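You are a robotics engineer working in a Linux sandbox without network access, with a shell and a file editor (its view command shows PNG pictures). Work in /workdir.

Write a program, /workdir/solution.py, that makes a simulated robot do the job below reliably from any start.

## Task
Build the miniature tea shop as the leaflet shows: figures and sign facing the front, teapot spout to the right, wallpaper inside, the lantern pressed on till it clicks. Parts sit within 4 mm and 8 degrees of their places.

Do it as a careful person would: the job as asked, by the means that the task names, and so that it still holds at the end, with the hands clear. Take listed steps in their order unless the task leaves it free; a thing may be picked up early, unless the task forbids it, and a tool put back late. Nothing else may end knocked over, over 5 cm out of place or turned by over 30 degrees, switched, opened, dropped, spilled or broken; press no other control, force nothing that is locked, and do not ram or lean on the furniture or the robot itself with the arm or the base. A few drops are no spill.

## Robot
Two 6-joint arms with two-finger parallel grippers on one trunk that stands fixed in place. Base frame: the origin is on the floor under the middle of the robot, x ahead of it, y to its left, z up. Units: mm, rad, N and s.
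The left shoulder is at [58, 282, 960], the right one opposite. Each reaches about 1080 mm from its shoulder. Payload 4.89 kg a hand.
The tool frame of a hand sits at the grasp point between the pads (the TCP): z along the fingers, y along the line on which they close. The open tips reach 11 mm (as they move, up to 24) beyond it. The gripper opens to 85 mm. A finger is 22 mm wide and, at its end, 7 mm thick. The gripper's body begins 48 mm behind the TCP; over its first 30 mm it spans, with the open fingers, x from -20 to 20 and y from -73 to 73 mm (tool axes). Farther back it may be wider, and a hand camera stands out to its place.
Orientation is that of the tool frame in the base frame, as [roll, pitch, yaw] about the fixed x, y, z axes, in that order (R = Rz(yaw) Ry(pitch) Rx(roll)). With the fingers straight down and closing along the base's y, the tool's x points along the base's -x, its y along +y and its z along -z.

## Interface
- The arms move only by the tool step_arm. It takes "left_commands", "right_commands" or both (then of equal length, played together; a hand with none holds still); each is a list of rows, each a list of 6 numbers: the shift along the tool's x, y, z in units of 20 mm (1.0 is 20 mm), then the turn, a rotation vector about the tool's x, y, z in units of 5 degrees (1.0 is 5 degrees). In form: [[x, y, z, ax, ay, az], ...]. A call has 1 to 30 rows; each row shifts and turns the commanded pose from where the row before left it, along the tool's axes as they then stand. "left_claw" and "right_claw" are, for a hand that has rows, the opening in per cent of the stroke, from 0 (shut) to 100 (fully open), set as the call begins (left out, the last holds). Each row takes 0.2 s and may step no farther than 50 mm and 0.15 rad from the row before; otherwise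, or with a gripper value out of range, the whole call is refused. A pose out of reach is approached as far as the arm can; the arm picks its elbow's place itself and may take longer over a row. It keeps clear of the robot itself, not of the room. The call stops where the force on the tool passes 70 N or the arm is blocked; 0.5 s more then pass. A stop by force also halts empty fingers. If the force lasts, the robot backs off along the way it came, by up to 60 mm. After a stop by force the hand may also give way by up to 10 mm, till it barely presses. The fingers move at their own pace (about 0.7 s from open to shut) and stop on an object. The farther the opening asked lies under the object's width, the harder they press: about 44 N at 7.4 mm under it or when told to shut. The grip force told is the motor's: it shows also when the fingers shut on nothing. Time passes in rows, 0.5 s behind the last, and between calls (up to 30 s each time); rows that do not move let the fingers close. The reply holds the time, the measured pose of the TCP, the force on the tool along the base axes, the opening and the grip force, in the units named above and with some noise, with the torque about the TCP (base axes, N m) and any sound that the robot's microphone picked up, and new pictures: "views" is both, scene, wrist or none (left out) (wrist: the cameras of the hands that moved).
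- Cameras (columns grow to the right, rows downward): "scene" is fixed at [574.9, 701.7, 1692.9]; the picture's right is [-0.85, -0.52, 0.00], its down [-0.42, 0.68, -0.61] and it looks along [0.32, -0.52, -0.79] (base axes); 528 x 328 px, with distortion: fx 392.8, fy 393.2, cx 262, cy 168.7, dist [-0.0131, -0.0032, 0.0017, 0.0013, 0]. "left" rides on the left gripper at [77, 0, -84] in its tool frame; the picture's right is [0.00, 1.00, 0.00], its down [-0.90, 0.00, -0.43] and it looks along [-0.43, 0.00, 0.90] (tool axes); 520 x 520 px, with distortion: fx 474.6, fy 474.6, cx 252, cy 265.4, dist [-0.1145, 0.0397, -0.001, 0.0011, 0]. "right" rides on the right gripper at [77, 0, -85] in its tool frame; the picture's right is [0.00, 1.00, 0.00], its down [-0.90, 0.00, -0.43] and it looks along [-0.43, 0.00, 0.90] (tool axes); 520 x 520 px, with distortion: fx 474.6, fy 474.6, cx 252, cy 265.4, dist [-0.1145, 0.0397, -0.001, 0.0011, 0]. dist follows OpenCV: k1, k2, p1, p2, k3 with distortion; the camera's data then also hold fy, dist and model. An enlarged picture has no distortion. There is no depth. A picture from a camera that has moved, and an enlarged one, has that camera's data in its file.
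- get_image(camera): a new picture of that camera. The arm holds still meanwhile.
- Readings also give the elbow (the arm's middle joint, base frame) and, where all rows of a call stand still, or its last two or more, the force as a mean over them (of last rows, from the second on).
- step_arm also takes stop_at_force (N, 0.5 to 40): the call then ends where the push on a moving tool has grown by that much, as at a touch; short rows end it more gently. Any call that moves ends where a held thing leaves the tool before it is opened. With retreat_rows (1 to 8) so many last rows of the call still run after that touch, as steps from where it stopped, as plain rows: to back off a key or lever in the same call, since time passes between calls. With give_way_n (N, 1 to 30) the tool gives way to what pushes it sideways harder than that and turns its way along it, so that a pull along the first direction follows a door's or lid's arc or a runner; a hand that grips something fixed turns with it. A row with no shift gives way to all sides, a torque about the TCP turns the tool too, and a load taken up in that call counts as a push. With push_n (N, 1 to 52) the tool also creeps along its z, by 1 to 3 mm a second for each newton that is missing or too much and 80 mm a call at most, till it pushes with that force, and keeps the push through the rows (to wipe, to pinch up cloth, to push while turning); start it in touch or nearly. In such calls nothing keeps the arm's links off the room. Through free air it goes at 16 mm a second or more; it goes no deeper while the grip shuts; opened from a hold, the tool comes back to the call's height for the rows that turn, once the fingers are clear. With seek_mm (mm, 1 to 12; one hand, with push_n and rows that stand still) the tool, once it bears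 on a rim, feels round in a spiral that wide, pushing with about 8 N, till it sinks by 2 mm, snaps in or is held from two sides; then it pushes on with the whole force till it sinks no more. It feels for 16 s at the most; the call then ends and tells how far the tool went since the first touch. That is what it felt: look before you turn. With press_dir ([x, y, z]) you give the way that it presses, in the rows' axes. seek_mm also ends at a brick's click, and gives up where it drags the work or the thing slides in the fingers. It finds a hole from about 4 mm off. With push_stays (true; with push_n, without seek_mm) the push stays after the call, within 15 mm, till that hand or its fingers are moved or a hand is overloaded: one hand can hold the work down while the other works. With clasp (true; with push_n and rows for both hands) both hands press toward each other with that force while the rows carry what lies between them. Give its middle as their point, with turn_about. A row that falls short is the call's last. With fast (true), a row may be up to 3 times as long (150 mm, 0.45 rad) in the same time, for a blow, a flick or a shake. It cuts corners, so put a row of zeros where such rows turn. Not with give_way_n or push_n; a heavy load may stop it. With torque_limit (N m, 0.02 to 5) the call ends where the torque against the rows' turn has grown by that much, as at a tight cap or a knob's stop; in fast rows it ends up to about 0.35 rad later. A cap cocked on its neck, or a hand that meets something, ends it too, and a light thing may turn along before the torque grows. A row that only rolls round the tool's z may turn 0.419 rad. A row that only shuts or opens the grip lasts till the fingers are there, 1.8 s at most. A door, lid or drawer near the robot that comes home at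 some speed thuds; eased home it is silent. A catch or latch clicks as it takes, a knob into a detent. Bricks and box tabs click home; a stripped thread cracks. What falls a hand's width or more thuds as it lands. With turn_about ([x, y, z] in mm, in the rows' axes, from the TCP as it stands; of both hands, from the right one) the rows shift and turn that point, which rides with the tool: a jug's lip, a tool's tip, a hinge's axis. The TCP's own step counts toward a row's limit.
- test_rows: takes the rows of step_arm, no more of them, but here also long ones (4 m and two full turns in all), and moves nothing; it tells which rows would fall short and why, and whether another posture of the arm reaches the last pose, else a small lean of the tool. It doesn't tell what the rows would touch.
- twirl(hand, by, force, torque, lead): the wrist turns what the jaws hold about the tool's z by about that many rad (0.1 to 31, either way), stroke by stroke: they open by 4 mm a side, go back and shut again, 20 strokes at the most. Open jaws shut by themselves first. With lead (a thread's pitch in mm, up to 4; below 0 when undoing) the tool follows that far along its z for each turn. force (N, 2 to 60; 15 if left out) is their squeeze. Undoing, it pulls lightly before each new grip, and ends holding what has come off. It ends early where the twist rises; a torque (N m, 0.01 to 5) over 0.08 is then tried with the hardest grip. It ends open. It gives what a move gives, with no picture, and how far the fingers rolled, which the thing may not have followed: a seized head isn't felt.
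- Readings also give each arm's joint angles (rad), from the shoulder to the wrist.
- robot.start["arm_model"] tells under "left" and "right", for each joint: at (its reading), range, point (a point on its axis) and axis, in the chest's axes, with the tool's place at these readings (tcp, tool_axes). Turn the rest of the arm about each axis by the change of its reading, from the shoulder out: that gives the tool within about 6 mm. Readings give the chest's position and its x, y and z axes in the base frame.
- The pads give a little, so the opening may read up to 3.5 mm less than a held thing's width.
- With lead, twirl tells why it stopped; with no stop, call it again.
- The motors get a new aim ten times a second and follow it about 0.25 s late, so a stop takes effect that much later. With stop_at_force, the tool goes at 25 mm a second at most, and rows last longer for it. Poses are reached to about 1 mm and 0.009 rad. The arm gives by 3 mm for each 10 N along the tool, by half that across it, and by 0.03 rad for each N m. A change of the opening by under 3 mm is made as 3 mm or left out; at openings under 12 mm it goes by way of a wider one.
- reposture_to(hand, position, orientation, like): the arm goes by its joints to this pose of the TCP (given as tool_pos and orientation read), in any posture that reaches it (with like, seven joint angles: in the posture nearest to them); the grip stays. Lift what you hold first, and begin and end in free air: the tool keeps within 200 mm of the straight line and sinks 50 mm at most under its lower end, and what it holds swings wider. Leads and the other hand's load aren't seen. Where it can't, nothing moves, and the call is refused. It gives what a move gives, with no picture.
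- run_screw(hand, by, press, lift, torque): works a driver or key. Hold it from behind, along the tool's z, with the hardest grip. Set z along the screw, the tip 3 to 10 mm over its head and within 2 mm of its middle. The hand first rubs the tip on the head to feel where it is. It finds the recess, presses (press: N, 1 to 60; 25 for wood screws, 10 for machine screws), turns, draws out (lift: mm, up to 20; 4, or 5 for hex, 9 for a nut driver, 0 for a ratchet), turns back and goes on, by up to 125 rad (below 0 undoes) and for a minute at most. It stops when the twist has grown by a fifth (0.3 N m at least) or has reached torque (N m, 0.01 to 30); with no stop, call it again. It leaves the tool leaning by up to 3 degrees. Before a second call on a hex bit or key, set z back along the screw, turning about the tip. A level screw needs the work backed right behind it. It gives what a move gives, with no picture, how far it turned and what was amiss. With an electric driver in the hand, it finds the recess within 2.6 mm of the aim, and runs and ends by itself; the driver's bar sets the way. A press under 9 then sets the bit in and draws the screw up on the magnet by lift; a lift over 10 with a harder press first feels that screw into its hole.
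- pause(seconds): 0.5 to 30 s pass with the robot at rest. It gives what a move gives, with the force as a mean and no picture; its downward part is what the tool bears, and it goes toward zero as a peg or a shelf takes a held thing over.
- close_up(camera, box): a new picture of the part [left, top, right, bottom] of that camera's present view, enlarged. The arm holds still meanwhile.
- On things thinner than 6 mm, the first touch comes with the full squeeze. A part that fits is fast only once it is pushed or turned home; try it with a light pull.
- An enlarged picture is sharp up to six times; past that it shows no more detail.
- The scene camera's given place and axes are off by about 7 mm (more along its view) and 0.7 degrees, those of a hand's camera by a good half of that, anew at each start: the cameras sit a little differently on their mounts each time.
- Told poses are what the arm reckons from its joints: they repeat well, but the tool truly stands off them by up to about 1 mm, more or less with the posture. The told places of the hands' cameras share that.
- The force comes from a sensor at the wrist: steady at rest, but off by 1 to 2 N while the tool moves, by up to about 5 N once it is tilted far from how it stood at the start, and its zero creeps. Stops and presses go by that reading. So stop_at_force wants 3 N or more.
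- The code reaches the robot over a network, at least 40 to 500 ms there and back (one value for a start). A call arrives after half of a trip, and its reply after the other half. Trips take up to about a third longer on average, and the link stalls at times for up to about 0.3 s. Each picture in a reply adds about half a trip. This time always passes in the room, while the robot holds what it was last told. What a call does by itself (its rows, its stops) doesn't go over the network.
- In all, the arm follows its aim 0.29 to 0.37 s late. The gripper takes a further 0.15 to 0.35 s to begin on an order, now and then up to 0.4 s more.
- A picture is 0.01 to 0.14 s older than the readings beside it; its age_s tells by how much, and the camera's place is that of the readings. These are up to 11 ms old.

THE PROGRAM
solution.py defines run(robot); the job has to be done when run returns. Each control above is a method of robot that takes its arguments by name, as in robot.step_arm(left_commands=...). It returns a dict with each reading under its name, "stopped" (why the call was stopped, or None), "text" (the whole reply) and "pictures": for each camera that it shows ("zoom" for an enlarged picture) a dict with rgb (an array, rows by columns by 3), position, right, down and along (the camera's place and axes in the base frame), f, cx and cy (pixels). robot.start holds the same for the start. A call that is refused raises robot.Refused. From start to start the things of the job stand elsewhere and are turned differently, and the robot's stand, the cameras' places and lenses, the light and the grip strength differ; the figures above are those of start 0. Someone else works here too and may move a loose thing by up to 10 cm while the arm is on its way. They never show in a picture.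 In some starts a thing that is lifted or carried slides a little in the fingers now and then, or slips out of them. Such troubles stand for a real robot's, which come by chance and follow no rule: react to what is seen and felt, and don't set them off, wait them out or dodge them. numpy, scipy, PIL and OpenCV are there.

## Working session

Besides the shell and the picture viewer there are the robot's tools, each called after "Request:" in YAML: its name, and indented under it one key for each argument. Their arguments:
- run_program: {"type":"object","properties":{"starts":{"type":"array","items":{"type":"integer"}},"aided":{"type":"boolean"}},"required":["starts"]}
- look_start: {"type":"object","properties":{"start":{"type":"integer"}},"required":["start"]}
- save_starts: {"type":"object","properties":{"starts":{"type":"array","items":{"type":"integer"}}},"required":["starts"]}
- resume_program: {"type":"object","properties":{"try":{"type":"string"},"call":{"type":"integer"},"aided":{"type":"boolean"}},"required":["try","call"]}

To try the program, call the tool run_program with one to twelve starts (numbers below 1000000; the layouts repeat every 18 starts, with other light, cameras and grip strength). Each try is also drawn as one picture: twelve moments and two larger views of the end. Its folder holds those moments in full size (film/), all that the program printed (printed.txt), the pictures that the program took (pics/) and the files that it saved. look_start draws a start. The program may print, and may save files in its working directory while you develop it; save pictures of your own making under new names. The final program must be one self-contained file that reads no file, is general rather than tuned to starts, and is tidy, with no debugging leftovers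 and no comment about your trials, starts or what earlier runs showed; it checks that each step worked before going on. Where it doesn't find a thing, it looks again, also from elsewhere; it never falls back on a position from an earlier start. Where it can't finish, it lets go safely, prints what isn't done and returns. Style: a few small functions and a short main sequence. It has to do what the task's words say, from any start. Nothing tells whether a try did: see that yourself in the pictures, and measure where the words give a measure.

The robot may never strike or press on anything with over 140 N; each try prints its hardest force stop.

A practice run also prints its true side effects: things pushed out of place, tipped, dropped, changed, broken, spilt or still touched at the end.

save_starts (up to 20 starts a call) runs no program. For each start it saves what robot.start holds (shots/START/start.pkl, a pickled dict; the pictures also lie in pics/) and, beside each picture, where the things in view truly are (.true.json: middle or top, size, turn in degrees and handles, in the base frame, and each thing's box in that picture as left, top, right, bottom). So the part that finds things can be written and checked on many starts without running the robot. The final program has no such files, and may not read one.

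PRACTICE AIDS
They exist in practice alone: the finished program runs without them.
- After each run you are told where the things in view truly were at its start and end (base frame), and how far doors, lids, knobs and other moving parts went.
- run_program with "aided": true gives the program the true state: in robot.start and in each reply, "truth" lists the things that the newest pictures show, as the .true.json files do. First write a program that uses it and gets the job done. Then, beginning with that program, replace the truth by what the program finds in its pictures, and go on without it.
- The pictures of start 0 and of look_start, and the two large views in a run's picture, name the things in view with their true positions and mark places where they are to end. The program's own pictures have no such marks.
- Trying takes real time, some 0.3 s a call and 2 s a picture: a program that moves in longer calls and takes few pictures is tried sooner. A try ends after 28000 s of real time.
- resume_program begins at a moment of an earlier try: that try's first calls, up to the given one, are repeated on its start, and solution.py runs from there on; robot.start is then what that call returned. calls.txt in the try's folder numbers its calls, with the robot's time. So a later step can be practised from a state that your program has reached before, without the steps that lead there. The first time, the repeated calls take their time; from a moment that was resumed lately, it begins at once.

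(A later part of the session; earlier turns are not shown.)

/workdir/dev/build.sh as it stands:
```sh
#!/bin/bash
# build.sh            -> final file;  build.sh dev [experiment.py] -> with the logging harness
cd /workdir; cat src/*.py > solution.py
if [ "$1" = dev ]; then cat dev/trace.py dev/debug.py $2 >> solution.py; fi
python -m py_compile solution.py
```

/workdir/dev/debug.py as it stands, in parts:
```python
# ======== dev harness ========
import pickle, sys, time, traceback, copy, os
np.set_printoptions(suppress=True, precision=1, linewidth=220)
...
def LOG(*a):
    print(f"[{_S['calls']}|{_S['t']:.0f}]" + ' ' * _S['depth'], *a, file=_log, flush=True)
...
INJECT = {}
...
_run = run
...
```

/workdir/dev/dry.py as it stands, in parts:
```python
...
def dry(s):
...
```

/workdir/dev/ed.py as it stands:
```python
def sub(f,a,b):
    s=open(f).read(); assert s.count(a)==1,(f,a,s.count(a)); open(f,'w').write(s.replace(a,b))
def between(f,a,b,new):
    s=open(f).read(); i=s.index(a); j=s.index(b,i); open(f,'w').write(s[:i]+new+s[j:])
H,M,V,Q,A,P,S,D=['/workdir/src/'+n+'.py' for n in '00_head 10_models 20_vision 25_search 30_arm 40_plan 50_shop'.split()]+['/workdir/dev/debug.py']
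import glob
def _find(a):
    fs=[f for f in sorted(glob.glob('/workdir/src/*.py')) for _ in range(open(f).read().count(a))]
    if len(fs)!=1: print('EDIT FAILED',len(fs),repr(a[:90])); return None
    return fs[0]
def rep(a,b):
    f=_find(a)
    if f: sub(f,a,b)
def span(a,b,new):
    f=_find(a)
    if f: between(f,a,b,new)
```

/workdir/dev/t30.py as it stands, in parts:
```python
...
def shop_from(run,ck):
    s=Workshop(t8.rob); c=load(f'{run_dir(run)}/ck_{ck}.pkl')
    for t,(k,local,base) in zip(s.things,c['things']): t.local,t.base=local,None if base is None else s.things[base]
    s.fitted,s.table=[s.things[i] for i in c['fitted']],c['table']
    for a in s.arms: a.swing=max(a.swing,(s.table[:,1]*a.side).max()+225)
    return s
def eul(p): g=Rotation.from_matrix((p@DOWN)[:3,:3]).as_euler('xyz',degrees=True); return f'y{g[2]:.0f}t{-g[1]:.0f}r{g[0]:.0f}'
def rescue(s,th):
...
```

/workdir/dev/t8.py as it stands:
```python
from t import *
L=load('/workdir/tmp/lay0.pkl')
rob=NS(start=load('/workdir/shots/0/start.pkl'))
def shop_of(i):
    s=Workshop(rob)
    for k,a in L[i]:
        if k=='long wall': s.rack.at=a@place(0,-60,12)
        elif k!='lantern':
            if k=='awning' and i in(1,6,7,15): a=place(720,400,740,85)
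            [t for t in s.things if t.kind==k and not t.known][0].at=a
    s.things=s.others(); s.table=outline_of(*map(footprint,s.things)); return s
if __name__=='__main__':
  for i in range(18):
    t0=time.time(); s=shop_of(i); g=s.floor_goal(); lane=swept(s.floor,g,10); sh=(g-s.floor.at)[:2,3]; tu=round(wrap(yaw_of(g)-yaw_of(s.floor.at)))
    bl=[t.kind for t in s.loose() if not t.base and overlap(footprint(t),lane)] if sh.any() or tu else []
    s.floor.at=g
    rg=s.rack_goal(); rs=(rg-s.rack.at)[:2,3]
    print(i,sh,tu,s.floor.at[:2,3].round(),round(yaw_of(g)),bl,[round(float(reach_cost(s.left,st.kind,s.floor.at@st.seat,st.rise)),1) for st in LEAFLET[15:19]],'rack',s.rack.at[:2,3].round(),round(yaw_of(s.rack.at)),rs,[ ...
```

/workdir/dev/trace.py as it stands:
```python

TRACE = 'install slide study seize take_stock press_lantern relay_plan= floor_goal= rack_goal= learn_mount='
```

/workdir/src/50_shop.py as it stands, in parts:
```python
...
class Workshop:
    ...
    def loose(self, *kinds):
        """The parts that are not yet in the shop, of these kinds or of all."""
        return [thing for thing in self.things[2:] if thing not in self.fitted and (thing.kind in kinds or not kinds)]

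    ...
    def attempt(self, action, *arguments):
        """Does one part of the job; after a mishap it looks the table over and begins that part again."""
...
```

```bash
cd /workdir/dev; python - <<'EOF'
from ed import *
sub('/workdir/dev/dry.py',"    log=[]\n","    log=[]\n    for a in s.arms: a.swing=max(a.swing,(s.table[:,1]*a.side).max()+225)\n")
EOF
(python dry.py 0 9 > /tmp/o1 2>&1 & python dry.py 9 18 > /tmp/o2 2>&1; wait); cat /tmp/o1 /tmp/o2 | cut -c1-220
```

```text
0 F908,104,-88 r:cat r:stoo r:awni floor[-150   45]0 r:coun rack[-50   0]0 loL-12 shL0 shL0 rack[50  0]0 awL0 siL0 16s
1 F864,-40,-87 r:urn r:bush floor[-110    0]0 rack[-90  15]0 loL-20 shL0 shL-20 rack[ 90 -15]0 awL0 siL0 13s
2 F820,47,-30 floor[-30  45]28 r:coun rack[-50   0]0 loL0 shL0 shL-20 rack[50  0]0 awL0 siL0 12s
3 F897,149,-91 r:stoo floor[-60 -15]0 r:dres rack[-60   0]0 loL-20 shL0 shL-12 rack[60  0]0 awL0 siL-12 13s
4 F890,60,-87 r:urn r:tabl floor[-130   45]0 r:coun rack[-40   0]0 loL0 shL0 shL-12 rack[40  0]0 awL0 siL0 14s
5 F919,31,-90 r:coun r:cake r:tabl floor[-180   15]0 r:dres rack[-30   0]0 loL-12 shL0 shL-12 rack[30  0]0 awL0 siL0 16s
6 F856,49,-156 r:plan floor[-60  15]-14 r:coun rack[-110   90]0 loL0 shL-28 shL0 rack[110 -90]0 awL0 siL0 14s
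7 F907,91,-88 r:urn r:plan r:bush floor[-160  -15]0 loL0 shL0 shL-12 awL0 siL0 14s
8 F883,47,-88 r:lamp floor[-140   30]0 rack[-60   0]0 loL0 shL0 shL-12 rack[60  0]0 awL0 siL0 13s
9 F889,-6,-91 r:urn r:tabl r:bush floor[-130   15]0 r:awni rack[-70   0]0 loL-12 shL0 shL-12 rack[70  0]0 awL0 siL0 15s
10 F794,64,-177 r:awni rack[-90   0]0 loL0 shL-35 shL0 rack[90  0]0 awL0 siL0 12s
11 F915,126,-91 r:stoo floor[-120  -30]0 loL-12 shL0 shL-12 awL0 siL0 13s
12 F903,55,-175 r:urn r:stoo floor[-110    0]14 loL-12 shL-20 shL0 awL0 siL0 14s
13 F857,111,-85 floor[-70 -30]0 loL-12 shL0 shL-12 awL0 siL0 12s
14 F818,94,96 floor[-40 -30]0 rack[-50 -15]0 loL0 shL0 shL0 rack[50 15]0 awL0 siL0 11s
15 F876,155,-89 r:cat r:plan floor[-70 -75]0 loL-20 shL0 shL-20 awL0 siL0 12s
16 F858,55,-29 floor[-90  45]28 r:coun rack[-20   0]0 loL0 shL0 shL-12 rack[20  0]0 awL0 siL0 13s
17 F827,21,-12 r:bush floor[-70  45]14 coR-20c4.1 rack[-40   0]0 loL-12 shL0 shL-12 rack[40  0]0 awL0 siL0 13s
```

```bash
cd /workdir; cat > dev/e5.py <<'EOF'
def experiment(robot):
    r = np.random.default_rng(int(abs(robot.start['left_tool_pos'][0]) * 10))
    leaf = ['urn', 'cat', 'dresser', 'cake', 'teapot', 'table', 'frog', 'rabbit', 'bush']
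    for kind in ('counter' if r.random() < 0.5 else str(r.choice(leaf)), 'short wall' if r.random() < 0.7 else 'sign'):
        INJECT[kind] = [r.uniform(0.2, 0.97)]
    LOG('INJECTED plan', INJECT); attempt = Workshop.attempt; globals()['TRIES'] = 4
    def tolerant(shop, action, *a):
        if a and isinstance(a[0], Step) and not shop.loose(a[0].kind): return
        try: attempt(shop, action, *a)
        except Trouble as e:
            if not (a and isinstance(a[0], Step) and a[0].kind in leaf + ['counter']): raise
            LOG('TROUBLE GAVE UP', e)
            for t in shop.loose(*([a[0].kind] + ['cake', 'teapot'] * (a[0].kind == 'counter'))): shop.things.remove(t)
    Workshop.attempt = tolerant
    _run(robot)
EOF
bash dev/build.sh dev dev/e5.py; sed -i 's/^import pickle, sys, time, traceback, copy, os/import pickle, sys, time, traceback, copy, os, warnings; warnings.simplefilter("ignore")/' dev/debug.py; bash dev/build.sh dev dev/e5.py
```

```text
(no output)
```

Request:
run_program:
  starts: [98,101,105,106,103,104,96,99]
  aided: true

```text
start 98: the program ran to its end; ended at 3218 s after 1107 calls; force stops 0; side effects: none; picture: runs/026_start98/film.png
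truly, at the start (base frame, mm): miniature shop floor middle [883.0, 47.0, 755.0], turned -88.0 degrees; miniature dresser middle [891.0, -352.0, 776.0], turned -160.0 degrees; miniature counter middle [849.0, -467.0, 760.0], turned -56.0 degrees; miniature tea urn middle [857.0, -161.0, 767.0], turned -23.0 degrees; miniature teapot middle [888.0, -232.0, 753.0], turned -80.0 degrees; miniature cake middle [1023.0, -88.0, 749.0], turned 79.0 degrees; miniature table middle [984.0, -161.0, 758.0], turned 86.0 degrees; miniature stool middle [718.0, -222.0, 753.0], turned -167.0 degrees; miniature stool middle [774.0, -268.0, 753.0], turned -16.0 degrees; miniature plant pot middle [794.0, -183.0, 760.0], turned -9.0 degrees; miniature bush middle [1011.0, -248.0, 762.0], turned 141.0 degrees; miniature lamp post middle [734.0, -27.0, 777.0], turned -98.0 degrees; small cat figure middle [668.0, -104.0, 769.0], turned -76.0 degrees; small frog figure middle [658.0, -189.0, 768.0], turned -116.0 degrees; small rabbit figure middle [756.0, -388.0, 775.0], turned -67.0 degrees; long miniature wall middle [995.0, 374.0, 813.0], turned -95.0 degrees
truly, at the end (base frame, mm): miniature shop floor middle [743.0, 77.0, 755.0], turned -88.0 degrees; miniature counter middle [749.0, 77.0, 782.0], turned 93.0 degrees; miniature teapot middle [747.0, 116.0, 806.0], turned -88.0 degrees; miniature cake middle [751.0, 40.0, 802.0], turned 149.0 degrees; miniature table middle [680.0, 136.0, 780.0], turned -171.0 degrees; miniature bush middle [681.0, 21.0, 815.0], turned -116.0 degrees; miniature lamp post middle [683.0, -38.0, 799.0], turned 173.0 degrees; small frog figure middle [678.0, 182.0, 808.0], turned -88.0 degrees; small rabbit figure middle [683.0, 90.0, 815.0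], turned -88.0 degrees; long miniature wall middle [825.0, 80.0, 811.0], turned -88.0 degrees; short miniature wall middle [779.0, 204.0, 816.0], turned 3.0 degrees; short miniature wall middle [790.0, -48.0, 816.0], turned -177.0 degrees; striped awning middle [784.0, 79.0, 879.0], turned -87.0 degrees; shop sign middle [787.0, 306.0, 742.0], turned -150.0 degrees; miniature lantern middle [683.0, -38.0, 842.0], turned 147.0 degrees
Mishap: the right hand was stopped on its way (injected drop).
Mishap: the rabbit is not where it was.
Mishap: the left hand was stopped on its way (stopped in row 19 (left hand): the held thing left the tool; the commanded pose is now the measured one).
Mishap: the left hand was stopped on its way (injected drop).
Mishap: not found: sign.
Mishap: not found: sign.
Mishap: not found: sign.
Stopped: not found: sign. Not fitted: sign.

start 101: the program ran to its end; ended at 379 s after 138 calls; force stops 0; side effects: none; picture: runs/026_start101/film.png
truly, at the start (base frame, mm): miniature shop floor middle [915.0, 126.0, 755.0], turned -91.0 degrees; miniature dresser middle [886.0, -257.0, 776.0], turned 19.0 degrees; miniature counter middle [996.0, -96.0, 760.0], turned 162.0 degrees; miniature tea urn middle [811.0, -228.0, 767.0], turned -90.0 degrees; miniature teapot middle [887.0, -76.0, 753.0], turned 112.0 degrees; miniature cake middle [975.0, -174.0, 749.0], turned -150.0 degrees; miniature table middle [908.0, -170.0, 758.0], turned 6.0 degrees; miniature stool middle [738.0, -257.0, 753.0], turned -95.0 degrees; miniature stool middle [749.0, 60.0, 753.0], turned -87.0 degrees; miniature plant pot middle [663.0, -20.0, 760.0], turned -71.0 degrees; miniature bush middle [1054.0, -208.0, 762.0], turned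 -67.0 degrees; miniature lamp post middle [815.0, -127.0, 777.0], turned 133.0 degrees; small cat figure middle [670.0, 84.0, 769.0], turned 127.0 degrees; small frog figure middle [655.0, -150.0, 768.0], turned -89.0 degrees; small rabbit figure middle [737.0, -109.0, 775.0], turned -107.0 degrees; long miniature wall middle [902.0, 485.0, 813.0], turned -107.0 degrees
truly, at the end (base frame, mm): miniature shop floor middle [796.0, 97.0, 755.0], turned -90.0 degrees; miniature dresser middle [886.0, -257.0, 776.0], turned 19.0 degrees; miniature counter middle [996.0, -96.0, 760.0], turned 162.0 degrees; miniature tea urn middle [850.0, 16.0, 789.0], turned 171.0 degrees; miniature teapot middle [887.0, -76.0, 753.0], turned 112.0 degrees; miniature cake middle [975.0, -174.0, 749.0], turned -150.0 degrees; miniature table middle [908.0, -170.0, 758.0], turned 6.0 degrees; miniature stool middle [738.0, -257.0, 753.0], turned -95.0 degrees; miniature stool middle [652.0, 144.0, 753.0], turned -27.0 degrees; miniature plant pot middle [663.0, -20.0, 760.0], turned -71.0 degrees; miniature bush middle [1054.0, -208.0, 762.0], turned -67.0 degrees; miniature lamp post middle [815.0, -127.0, 777.0], turned 133.0 degrees; small cat figure middle [799.0, 38.0, 779.0], turned -143.0 degrees; small frog figure middle [655.0, -150.0, 768.0], turned -89.0 degrees; small rabbit figure middle [737.0, -109.0, 775.0], turned -107.0 degrees; long miniature wall middle [902.0, 485.0, 813.0], turned -107.0 degrees
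Stopped: row 1 steps farther than a row can; nothing moved. Not fitted: cat, dresser, counter, cake, teapot, stool, table, stool, frog, rabbit, plant pot, lamp post, bush, lantern, awning, long wall, short wall, short wall, sign.

start 105: the program ran to its end; ended at 2035 s after 782 calls; force stops 0; side effects: shop side wall is still touched; picture: runs/026_start105/film.png
truly, at the start (base frame, mm): miniature shop floor middle [876.0, 155.0, 755.0], turned -89.0 degrees; miniature dresser middle [1000.0, -32.0, 776.0], turned -148.0 degrees; miniature counter middle [983.0, -134.0, 760.0], turned 1.0 degrees; miniature tea urn middle [1067.0, 250.0, 767.0], turned 123.0 degrees; miniature teapot middle [837.0, -153.0, 753.0], turned -102.0 degrees; miniature cake middle [983.0, -226.0, 749.0], turned -135.0 degrees; miniature table middle [805.0, -282.0, 758.0], turned -125.0 degrees; miniature stool middle [1038.0, -242.0, 753.0], turned -55.0 degrees; miniature plant pot middle [848.0, -68.0, 760.0], turned -83.0 degrees; miniature bush middle [775.0, -91.0, 762.0], turned 67.0 degrees; miniature lamp post middle [874.0, -283.0, 777.0], turned 4.0 degrees; small cat figure middle [697.0, 17.0, 769.0], turned -91.0 degrees; small frog figure middle [664.0, -45.0, 768.0], turned -65.0 degrees; small rabbit figure middle [674.0, -233.0, 775.0], turned -86.0 degrees; long miniature wall middle [933.0, 522.0, 813.0], turned -78.0 degrees; short miniature wall middle [860.0, 578.0, 818.0], turned -78.0 degrees
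truly, at the end (base frame, mm): miniature shop floor middle [803.0, 123.0, 755.0], turned -72.0 degrees; miniature dresser middle [830.0, 214.0, 798.0], turned -72.0 degrees; miniature counter middle [808.0, 125.0, 782.0], turned 108.0 degrees; miniature tea urn middle [880.0, 65.0, 789.0], turned 40.0 degrees; miniature teapot middle [797.0, 161.0, 806.0], turned -72.0 degrees; miniature cake middle [820.0, 89.0, 802.0], turned -168.0 degrees; miniature table middle [726.0, 164.0, 780.0], turned 161.0 degrees; miniature stool middle [741.0, 120.0, 775.0], turned 21.0 degrees; miniature plant pot middle [758.0, 54.0, 782.0], turned -155.0 degrees; miniature bush middle [758.0, 54.0, 815.0], turned -4.0 degrees; miniature lamp post middle [776.0, -3.0, 799.0], turned -67.0 degrees; small cat figure middle [852.0, 139.0, 791.0], turned -72.0 degrees; small frog figure middle [713.0, 207.0, 808.0], turned -70.0 degrees; small rabbit figure middle [741.0, 120.0, 815.0], turned -71.0 degrees; long miniature wall middle [880.0, 149.0, 811.0], turned -72.0 degrees; short miniature wall middle [920.0, 581.0, 854.0], turned 103.0 degrees
Mishap: something is in the way to the urn.
Mishap: the right hand was stopped on its way (injected drop).
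Mishap: the left hand was stopped on its way (injected drop).

    ~~~~~~~~~~~~^^^^^^^^^^^^^^^^^^^^^^^^^^^^^^^^^^^^^^^^^^^^^^^^^^^^^^^^^^^^^^^^^^^^^^^^^^^^^^
  File "solution.py", line 1561, in deliver
    goal = self.inspect(arm, load, support, again) @ seat
           ~~~~~~~~~~~~^^^^^^^^^^^^^^^^^^^^^^^^^^^
  File "solution.py", line 2032, in _inspect2
    LOG('  inspect', support.kind, untwist(inv(before) @ at), f"{_S['loc'][0]:.2f}", *own,
                                                                 ~~~~~~~~~^^^
IndexError: list index out of range

start 106: the program ran to its end; ended at 2029 s after 806 calls; force stops 0; side effects: none; picture: runs/026_start106/film.png
truly, at the start (base frame, mm): miniature shop floor middle [858.0, 55.0, 755.0], turned -29.0 degrees; miniature dresser middle [765.0, -415.0, 776.0], turned -15.0 degrees; miniature counter middle [983.0, -269.0, 760.0], turned -89.0 degrees; miniature tea urn middle [633.0, -47.0, 767.0], turned -43.0 degrees; miniature teapot middle [912.0, -226.0, 753.0], turned 64.0 degrees; miniature cake middle [981.0, -387.0, 749.0], turned 69.0 degrees; miniature table middle [995.0, -143.0, 758.0], turned 18.0 degrees; miniature stool middle [896.0, -403.0, 753.0], turned -135.0 degrees; miniature stool middle [786.0, -328.0, 753.0], turned -78.0 degrees; miniature plant pot middle [841.0, -154.0, 760.0], turned -116.0 degrees; miniature bush middle [867.0, -486.0, 762.0], turned 17.0 degrees; miniature lamp post middle [845.0, -315.0, 777.0], turned 59.0 degrees; small cat figure middle [744.0, -223.0, 769.0], turned -62.0 degrees; small frog figure middle [681.0, -141.0, 768.0], turned 111.0 degrees; small rabbit figure middle [688.0, -292.0, 775.0], turned -79.0 degrees; long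 miniature wall middle [959.0, 371.0, 813.0], turned -87.0 degrees
truly, at the end (base frame, mm): miniature shop floor middle [770.0, 100.0, 755.0], turned -1.0 degrees; miniature dresser middle [692.0, 156.0, 798.0], turned -1.0 degrees; miniature counter middle [770.0, 106.0, 782.0], turned -1.0 degrees; miniature tea urn middle [850.0, 153.0, 789.0], turned -44.0 degrees; miniature teapot middle [732.0, 107.0, 806.0], turned -1.0 degrees; miniature cake middle [808.0, 106.0, 802.0], turned 97.0 degrees; miniature table middle [707.0, 41.0, 780.0], turned 167.0 degrees; miniature plant pot middle [821.0, 35.0, 782.0], turned -117.0 degrees; miniature bush middle [822.0, 35.0, 815.0], turned 147.0 degrees; miniature lamp post middle [881.0, 35.0, 799.0], turned -92.0 degrees; small cat figure middle [771.0, 152.0, 791.0], turned 1.0 degrees; small frog figure middle [661.0, 42.0, 808.0], turned -2.0 degrees; small rabbit figure middle [753.0, 40.0, 815.0], turned -2.0 degrees; long miniature wall middle [771.0, 182.0, 811.0], turned -1.0 degrees; short miniature wall middle [841.0, 267.0, 780.0], turned 6.0 degrees; short miniature wall middle [892.0, 298.0, 818.0], turned -87.0 degrees
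Mishap: the right hand was stopped on its way (injected drop).
Mishap: the left hand was stopped on its way (injected drop).
Mishap: the short wall is not where it was.
Mishap: the short wall is not where it was.
Mishap: the short wall is not where it was.
Stopped: the short wall is not where it was. Not fitted: awning, short wall, short wall, sign.

start 103: the program ran to its end; ended at 2651 s after 1021 calls; force stops 0; side effects: none; picture: runs/026_start103/film.png
truly, at the start (base frame, mm): miniature shop floor middle [857.0, 111.0, 755.0], turned -85.0 degrees; miniature dresser middle [980.0, -302.0, 776.0], turned 123.0 degrees; miniature counter middle [937.0, -82.0, 760.0], turned -176.0 degrees; miniature tea urn middle [805.0, -209.0, 767.0], turned -108.0 degrees; miniature teapot middle [864.0, -141.0, 753.0], turned -94.0 degrees; miniature cake middle [842.0, -433.0, 749.0], turned 69.0 degrees; miniature table middle [1005.0, -162.0, 758.0], turned -85.0 degrees; miniature stool middle [670.0, 49.0, 753.0], turned 25.0 degrees; miniature stool middle [870.0, -350.0, 753.0], turned 172.0 degrees; miniature plant pot middle [730.0, -103.0, 760.0], turned -115.0 degrees; miniature bush middle [715.0, -327.0, 762.0], turned -65.0 degrees; miniature lamp post middle [933.0, -219.0, 777.0], turned 1.0 degrees; small cat figure middle [720.0, -172.0, 769.0], turned -73.0 degrees; small frog figure middle [670.0, -113.0, 768.0], turned -171.0 degrees; small rabbit figure middle [685.0, -254.0, 775.0], turned -170.0 degrees; long miniature wall middle [909.0, 456.0, 813.0], turned -74.0 degrees
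truly, at the end (base frame, mm): miniature shop floor middle [787.0, 92.0, 755.0], turned -79.0 degrees; miniature counter middle [793.0, 93.0, 782.0], turned -78.0 degrees; miniature tea urn middle [856.0, 24.0, 789.0], turned 77.0 degrees; miniature teapot middle [785.0, 130.0, 806.0], turned -78.0 degrees; miniature cake middle [801.0, 56.0, 802.0], turned -9.0 degrees; miniature table middle [716.0, 140.0, 780.0], turned -3.0 degrees; miniature stool middle [725.0, 96.0, 775.0], turned -53.0 degrees; miniature stool middle [706.0, 185.0, 775.0], turned 94.0 degrees; miniature plant pot middle [735.0, 28.0, 782.0], turned 137.0 degrees; miniature bush middle [735.0, 29.0, 815.0], turned -144.0 degrees; miniature lamp post middle [747.0, -30.0, 799.0], turned 152.0 degrees; small cat figure middle [838.0, 102.0, 791.0], turned -78.0 degrees; small frog figure middle [707.0, 186.0, 808.0], turned -80.0 degrees; small rabbit figure middle [726.0, 96.0, 815.0], turned -79.0 degrees; long miniature wall middle [867.0, 108.0, 811.0], turned -79.0 degrees; short miniature wall middle [803.0, 224.0, 816.0], turned 12.0 degrees
Mishap: the floor did not come along.
Mishap: the right hand was stopped on its way (injected drop).
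Mishap: the left hand was stopped on its way (injected drop).
Mishap: there is no way to get at the short wall.

start 104: the program ran to its end; ended at 2531 s after 950 calls; force stops 0; side effects: none; picture: runs/026_start104/film.png
truly, at the start (base frame, mm): miniature shop floor middle [818.0, 94.0, 755.0], turned 96.0 degrees; miniature dresser middle [933.0, -306.0, 776.0], turned 46.0 degrees; miniature counter middle [992.0, -185.0, 760.0], turned -167.0 degrees; miniature tea urn middle [965.0, -90.0, 767.0], turned 106.0 degrees; miniature teapot middle [835.0, -213.0, 753.0], turned -113.0 degrees; miniature cake middle [833.0, -377.0, 749.0], turned 146.0 degrees; miniature table middle [1010.0, -310.0, 758.0], turned -117.0 degrees; miniature stool middle [649.0, 76.0, 753.0], turned -119.0 degrees; miniature stool middle [941.0, -367.0, 753.0], turned -3.0 degrees; miniature plant pot middle [805.0, -114.0, 760.0], turned -99.0 degrees; miniature bush middle [730.0, -311.0, 762.0], turned -152.0 degrees; miniature lamp post middle [762.0, -384.0, 777.0], turned -10.0 degrees; small cat figure middle [669.0, -85.0, 769.0], turned -73.0 degrees; small frog figure middle [687.0, -192.0, 768.0], turned -71.0 degrees; small rabbit figure middle [761.0, -184.0, 775.0], turned -117.0 degrees; long miniature wall middle [994.0, 439.0, 813.0], turned -83.0 degrees
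truly, at the end (base frame, mm): miniature shop floor middle [777.0, 65.0, 755.0], turned 96.0 degrees; miniature dresser middle [731.0, -17.0, 798.0], turned 96.0 degrees; miniature table middle [843.0, 10.0, 780.0], turned -143.0 degrees; miniature stool middle [839.0, 56.0, 775.0], turned -22.0 degrees; miniature plant pot middle [836.0, 123.0, 782.0], turned -117.0 degrees; miniature bush middle [836.0, 123.0, 815.0], turned 74.0 degrees; miniature lamp post middle [830.0, 184.0, 799.0], turned -144.0 degrees; small cat figure middle [726.0, 60.0, 791.0], turned 96.0 degrees; small frog figure middle [848.0, -35.0, 808.0], turned 96.0 degrees; small rabbit figure middle [839.0, 56.0, 815.0], turned 95.0 degrees; long miniature wall middle [696.0, 57.0, 811.0], turned 96.0 degrees; short miniature wall middle [748.0, -64.0, 816.0], turned -174.0 degrees; short miniature wall middle [723.0, 186.0, 816.0], turned 6.0 degrees; striped awning middle [735.0, 62.0, 879.0], turned 96.0 degrees; shop sign middle [735.0, 62.0, 894.0], turned 96.0 degrees; miniature lantern middle [830.0, 184.0, 842.0], turned 111.0 degrees
Mishap: the right hand was stopped on its way (injected drop).
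Mishap: the left hand was stopped on its way (injected drop).
Mishap: not found: sign.
Mishap: not found: sign.
Mishap: not found: sign.
Stopped: not found: sign. Not fitted: sign.

start 96: the program ran to its end; ended at 2810 s after 1042 calls; force stops 0; side effects: none; picture: runs/026_start96/film.png
truly, at the start (base frame, mm): miniature shop floor middle [856.0, 49.0, 755.0], turned -156.0 degrees; miniature dresser middle [802.0, -354.0, 776.0], turned -93.0 degrees; miniature counter middle [1017.0, -221.0, 760.0], turned 109.0 degrees; miniature tea urn middle [846.0, -133.0, 767.0], turned -97.0 degrees; miniature teapot middle [932.0, -228.0, 753.0], turned -74.0 degrees; miniature cake middle [720.0, -439.0, 749.0], turned -146.0 degrees; miniature table middle [936.0, -319.0, 758.0], turned -78.0 degrees; miniature stool middle [835.0, -212.0, 753.0], turned 156.0 degrees; miniature stool middle [881.0, -350.0, 753.0], turned 174.0 degrees; miniature plant pot middle [655.0, -49.0, 760.0], turned -94.0 degrees; miniature bush middle [663.0, -363.0, 762.0], turned -85.0 degrees; miniature lamp post middle [1025.0, -319.0, 777.0], turned -37.0 degrees; small cat figure middle [661.0, -139.0, 769.0], turned -89.0 degrees; small frog figure middle [678.0, -258.0, 768.0], turned -75.0 degrees; small rabbit figure middle [776.0, -228.0, 775.0], turned -72.0 degrees; long miniature wall middle [1048.0, 400.0, 813.0], turned -70.0 degrees
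truly, at the end (base frame, mm): miniature shop floor middle [796.0, 63.0, 755.0], turned -170.0 degrees; miniature dresser middle [882.0, 23.0, 798.0], turned -170.0 degrees; miniature counter middle [797.0, 57.0, 782.0], turned 11.0 degrees; miniature tea urn middle [727.0, -5.0, 789.0], turned 124.0 degrees; miniature table middle [846.0, 134.0, 780.0], turned 42.0 degrees; miniature stool middle [801.0, 125.0, 775.0], turned -14.0 degrees; miniature stool middle [891.0, 142.0, 775.0], turned -35.0 degrees; miniature plant pot middle [733.0, 117.0, 782.0], turned 96.0 degrees; miniature bush middle [733.0, 117.0, 815.0], turned 106.0 degrees; miniature lamp post middle [674.0, 106.0, 799.0], turned -46.0 degrees; small cat figure middle [805.0, 12.0, 791.0], turned -169.0 degrees; small frog figure middle [891.0, 142.0, 808.0], turned -172.0 degrees; small rabbit figure middle [800.0, 125.0, 815.0], turned -171.0 degrees; long miniature wall middle [810.0, -18.0, 811.0], turned -170.0 degrees; short miniature wall middle [927.0, 45.0, 816.0], turned -80.0 degrees; short miniature wall middle [679.0, -1.0, 816.0], turned 101.0 degrees
Mishap: the right hand was stopped on its way (injected drop).
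Mishap: the left hand was stopped on its way (injected drop).

start 99: the program ran to its end; ended at 3702 s after 1378 calls; force stops 0; side effects: none; picture: runs/026_start99/film.png
truly, at the start (base frame, mm): miniature shop floor middle [889.0, -6.0, 755.0], turned -91.0 degrees; miniature dresser middle [830.0, -489.0, 776.0], turned 76.0 degrees; miniature counter middle [739.0, -524.0, 760.0], turned -79.0 degrees; miniature tea urn middle [674.0, -129.0, 767.0], turned 170.0 degrees; miniature teapot middle [877.0, -269.0, 753.0], turned -81.0 degrees; miniature cake middle [980.0, -302.0, 749.0], turned -17.0 degrees; miniature table middle [733.0, 26.0, 758.0], turned 125.0 degrees; miniature stool middle [904.0, -213.0, 753.0], turned 67.0 degrees; miniature stool middle [743.0, -411.0, 753.0], turned -160.0 degrees; miniature plant pot middle [755.0, -209.0, 760.0], turned -87.0 degrees; miniature bush middle [666.0, -38.0, 762.0], turned -20.0 degrees; miniature lamp post middle [892.0, -344.0, 777.0], turned -158.0 degrees; small cat figure middle [801.0, -305.0, 769.0], turned -79.0 degrees; small frog figure middle [680.0, -306.0, 768.0], turned -79.0 degrees; small rabbit figure middle [665.0, -374.0, 775.0], turned -80.0 degrees; long miniature wall middle [1003.0, 312.0, 813.0], turned -91.0 degrees
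truly, at the end (base frame, mm): miniature shop floor middle [762.0, 11.0, 755.0], turned -91.0 degrees; miniature dresser middle [818.0, 89.0, 798.0], turned -90.0 degrees; miniature counter middle [768.0, 11.0, 782.0], turned -91.0 degrees; miniature tea urn middle [815.0, -69.0, 789.0], turned 79.0 degrees; miniature teapot middle [768.0, 49.0, 806.0], turned -91.0 degrees; miniature cake middle [767.0, -27.0, 802.0], turned 102.0 degrees; miniature table middle [702.0, 73.0, 780.0], turned 34.0 degrees; miniature bush middle [697.0, -40.0, 815.0], turned -109.0 degrees; miniature lamp post middle [697.0, -100.0, 799.0], turned 112.0 degrees; small cat figure middle [813.0, 11.0, 791.0], turned -90.0 degrees; small frog figure middle [702.0, 120.0, 808.0], turned -92.0 degrees; small rabbit figure middle [701.0, 28.0, 815.0], turned -91.0 degrees; long miniature wall middle [844.0, 10.0, 811.0], turned -91.0 degrees; short miniature wall middle [943.0, 373.0, 784.0], turned 166.0 degrees; short miniature wall middle [890.0, 245.0, 818.0], turned -90.0 degrees; striped awning middle [720.0, 421.0, 745.0], turned 90.0 degrees
Mishap: the right hand was stopped on its way (injected drop).
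Mishap: the left hand was stopped on its way (injected drop).
Mishap: the short wall does not stay upright.
Mishap: the short wall is not where it was put.
Mishap: not found: short wall.
Stopped: not found: short wall. Not fitted: awning, short wall, short wall, sign.
```

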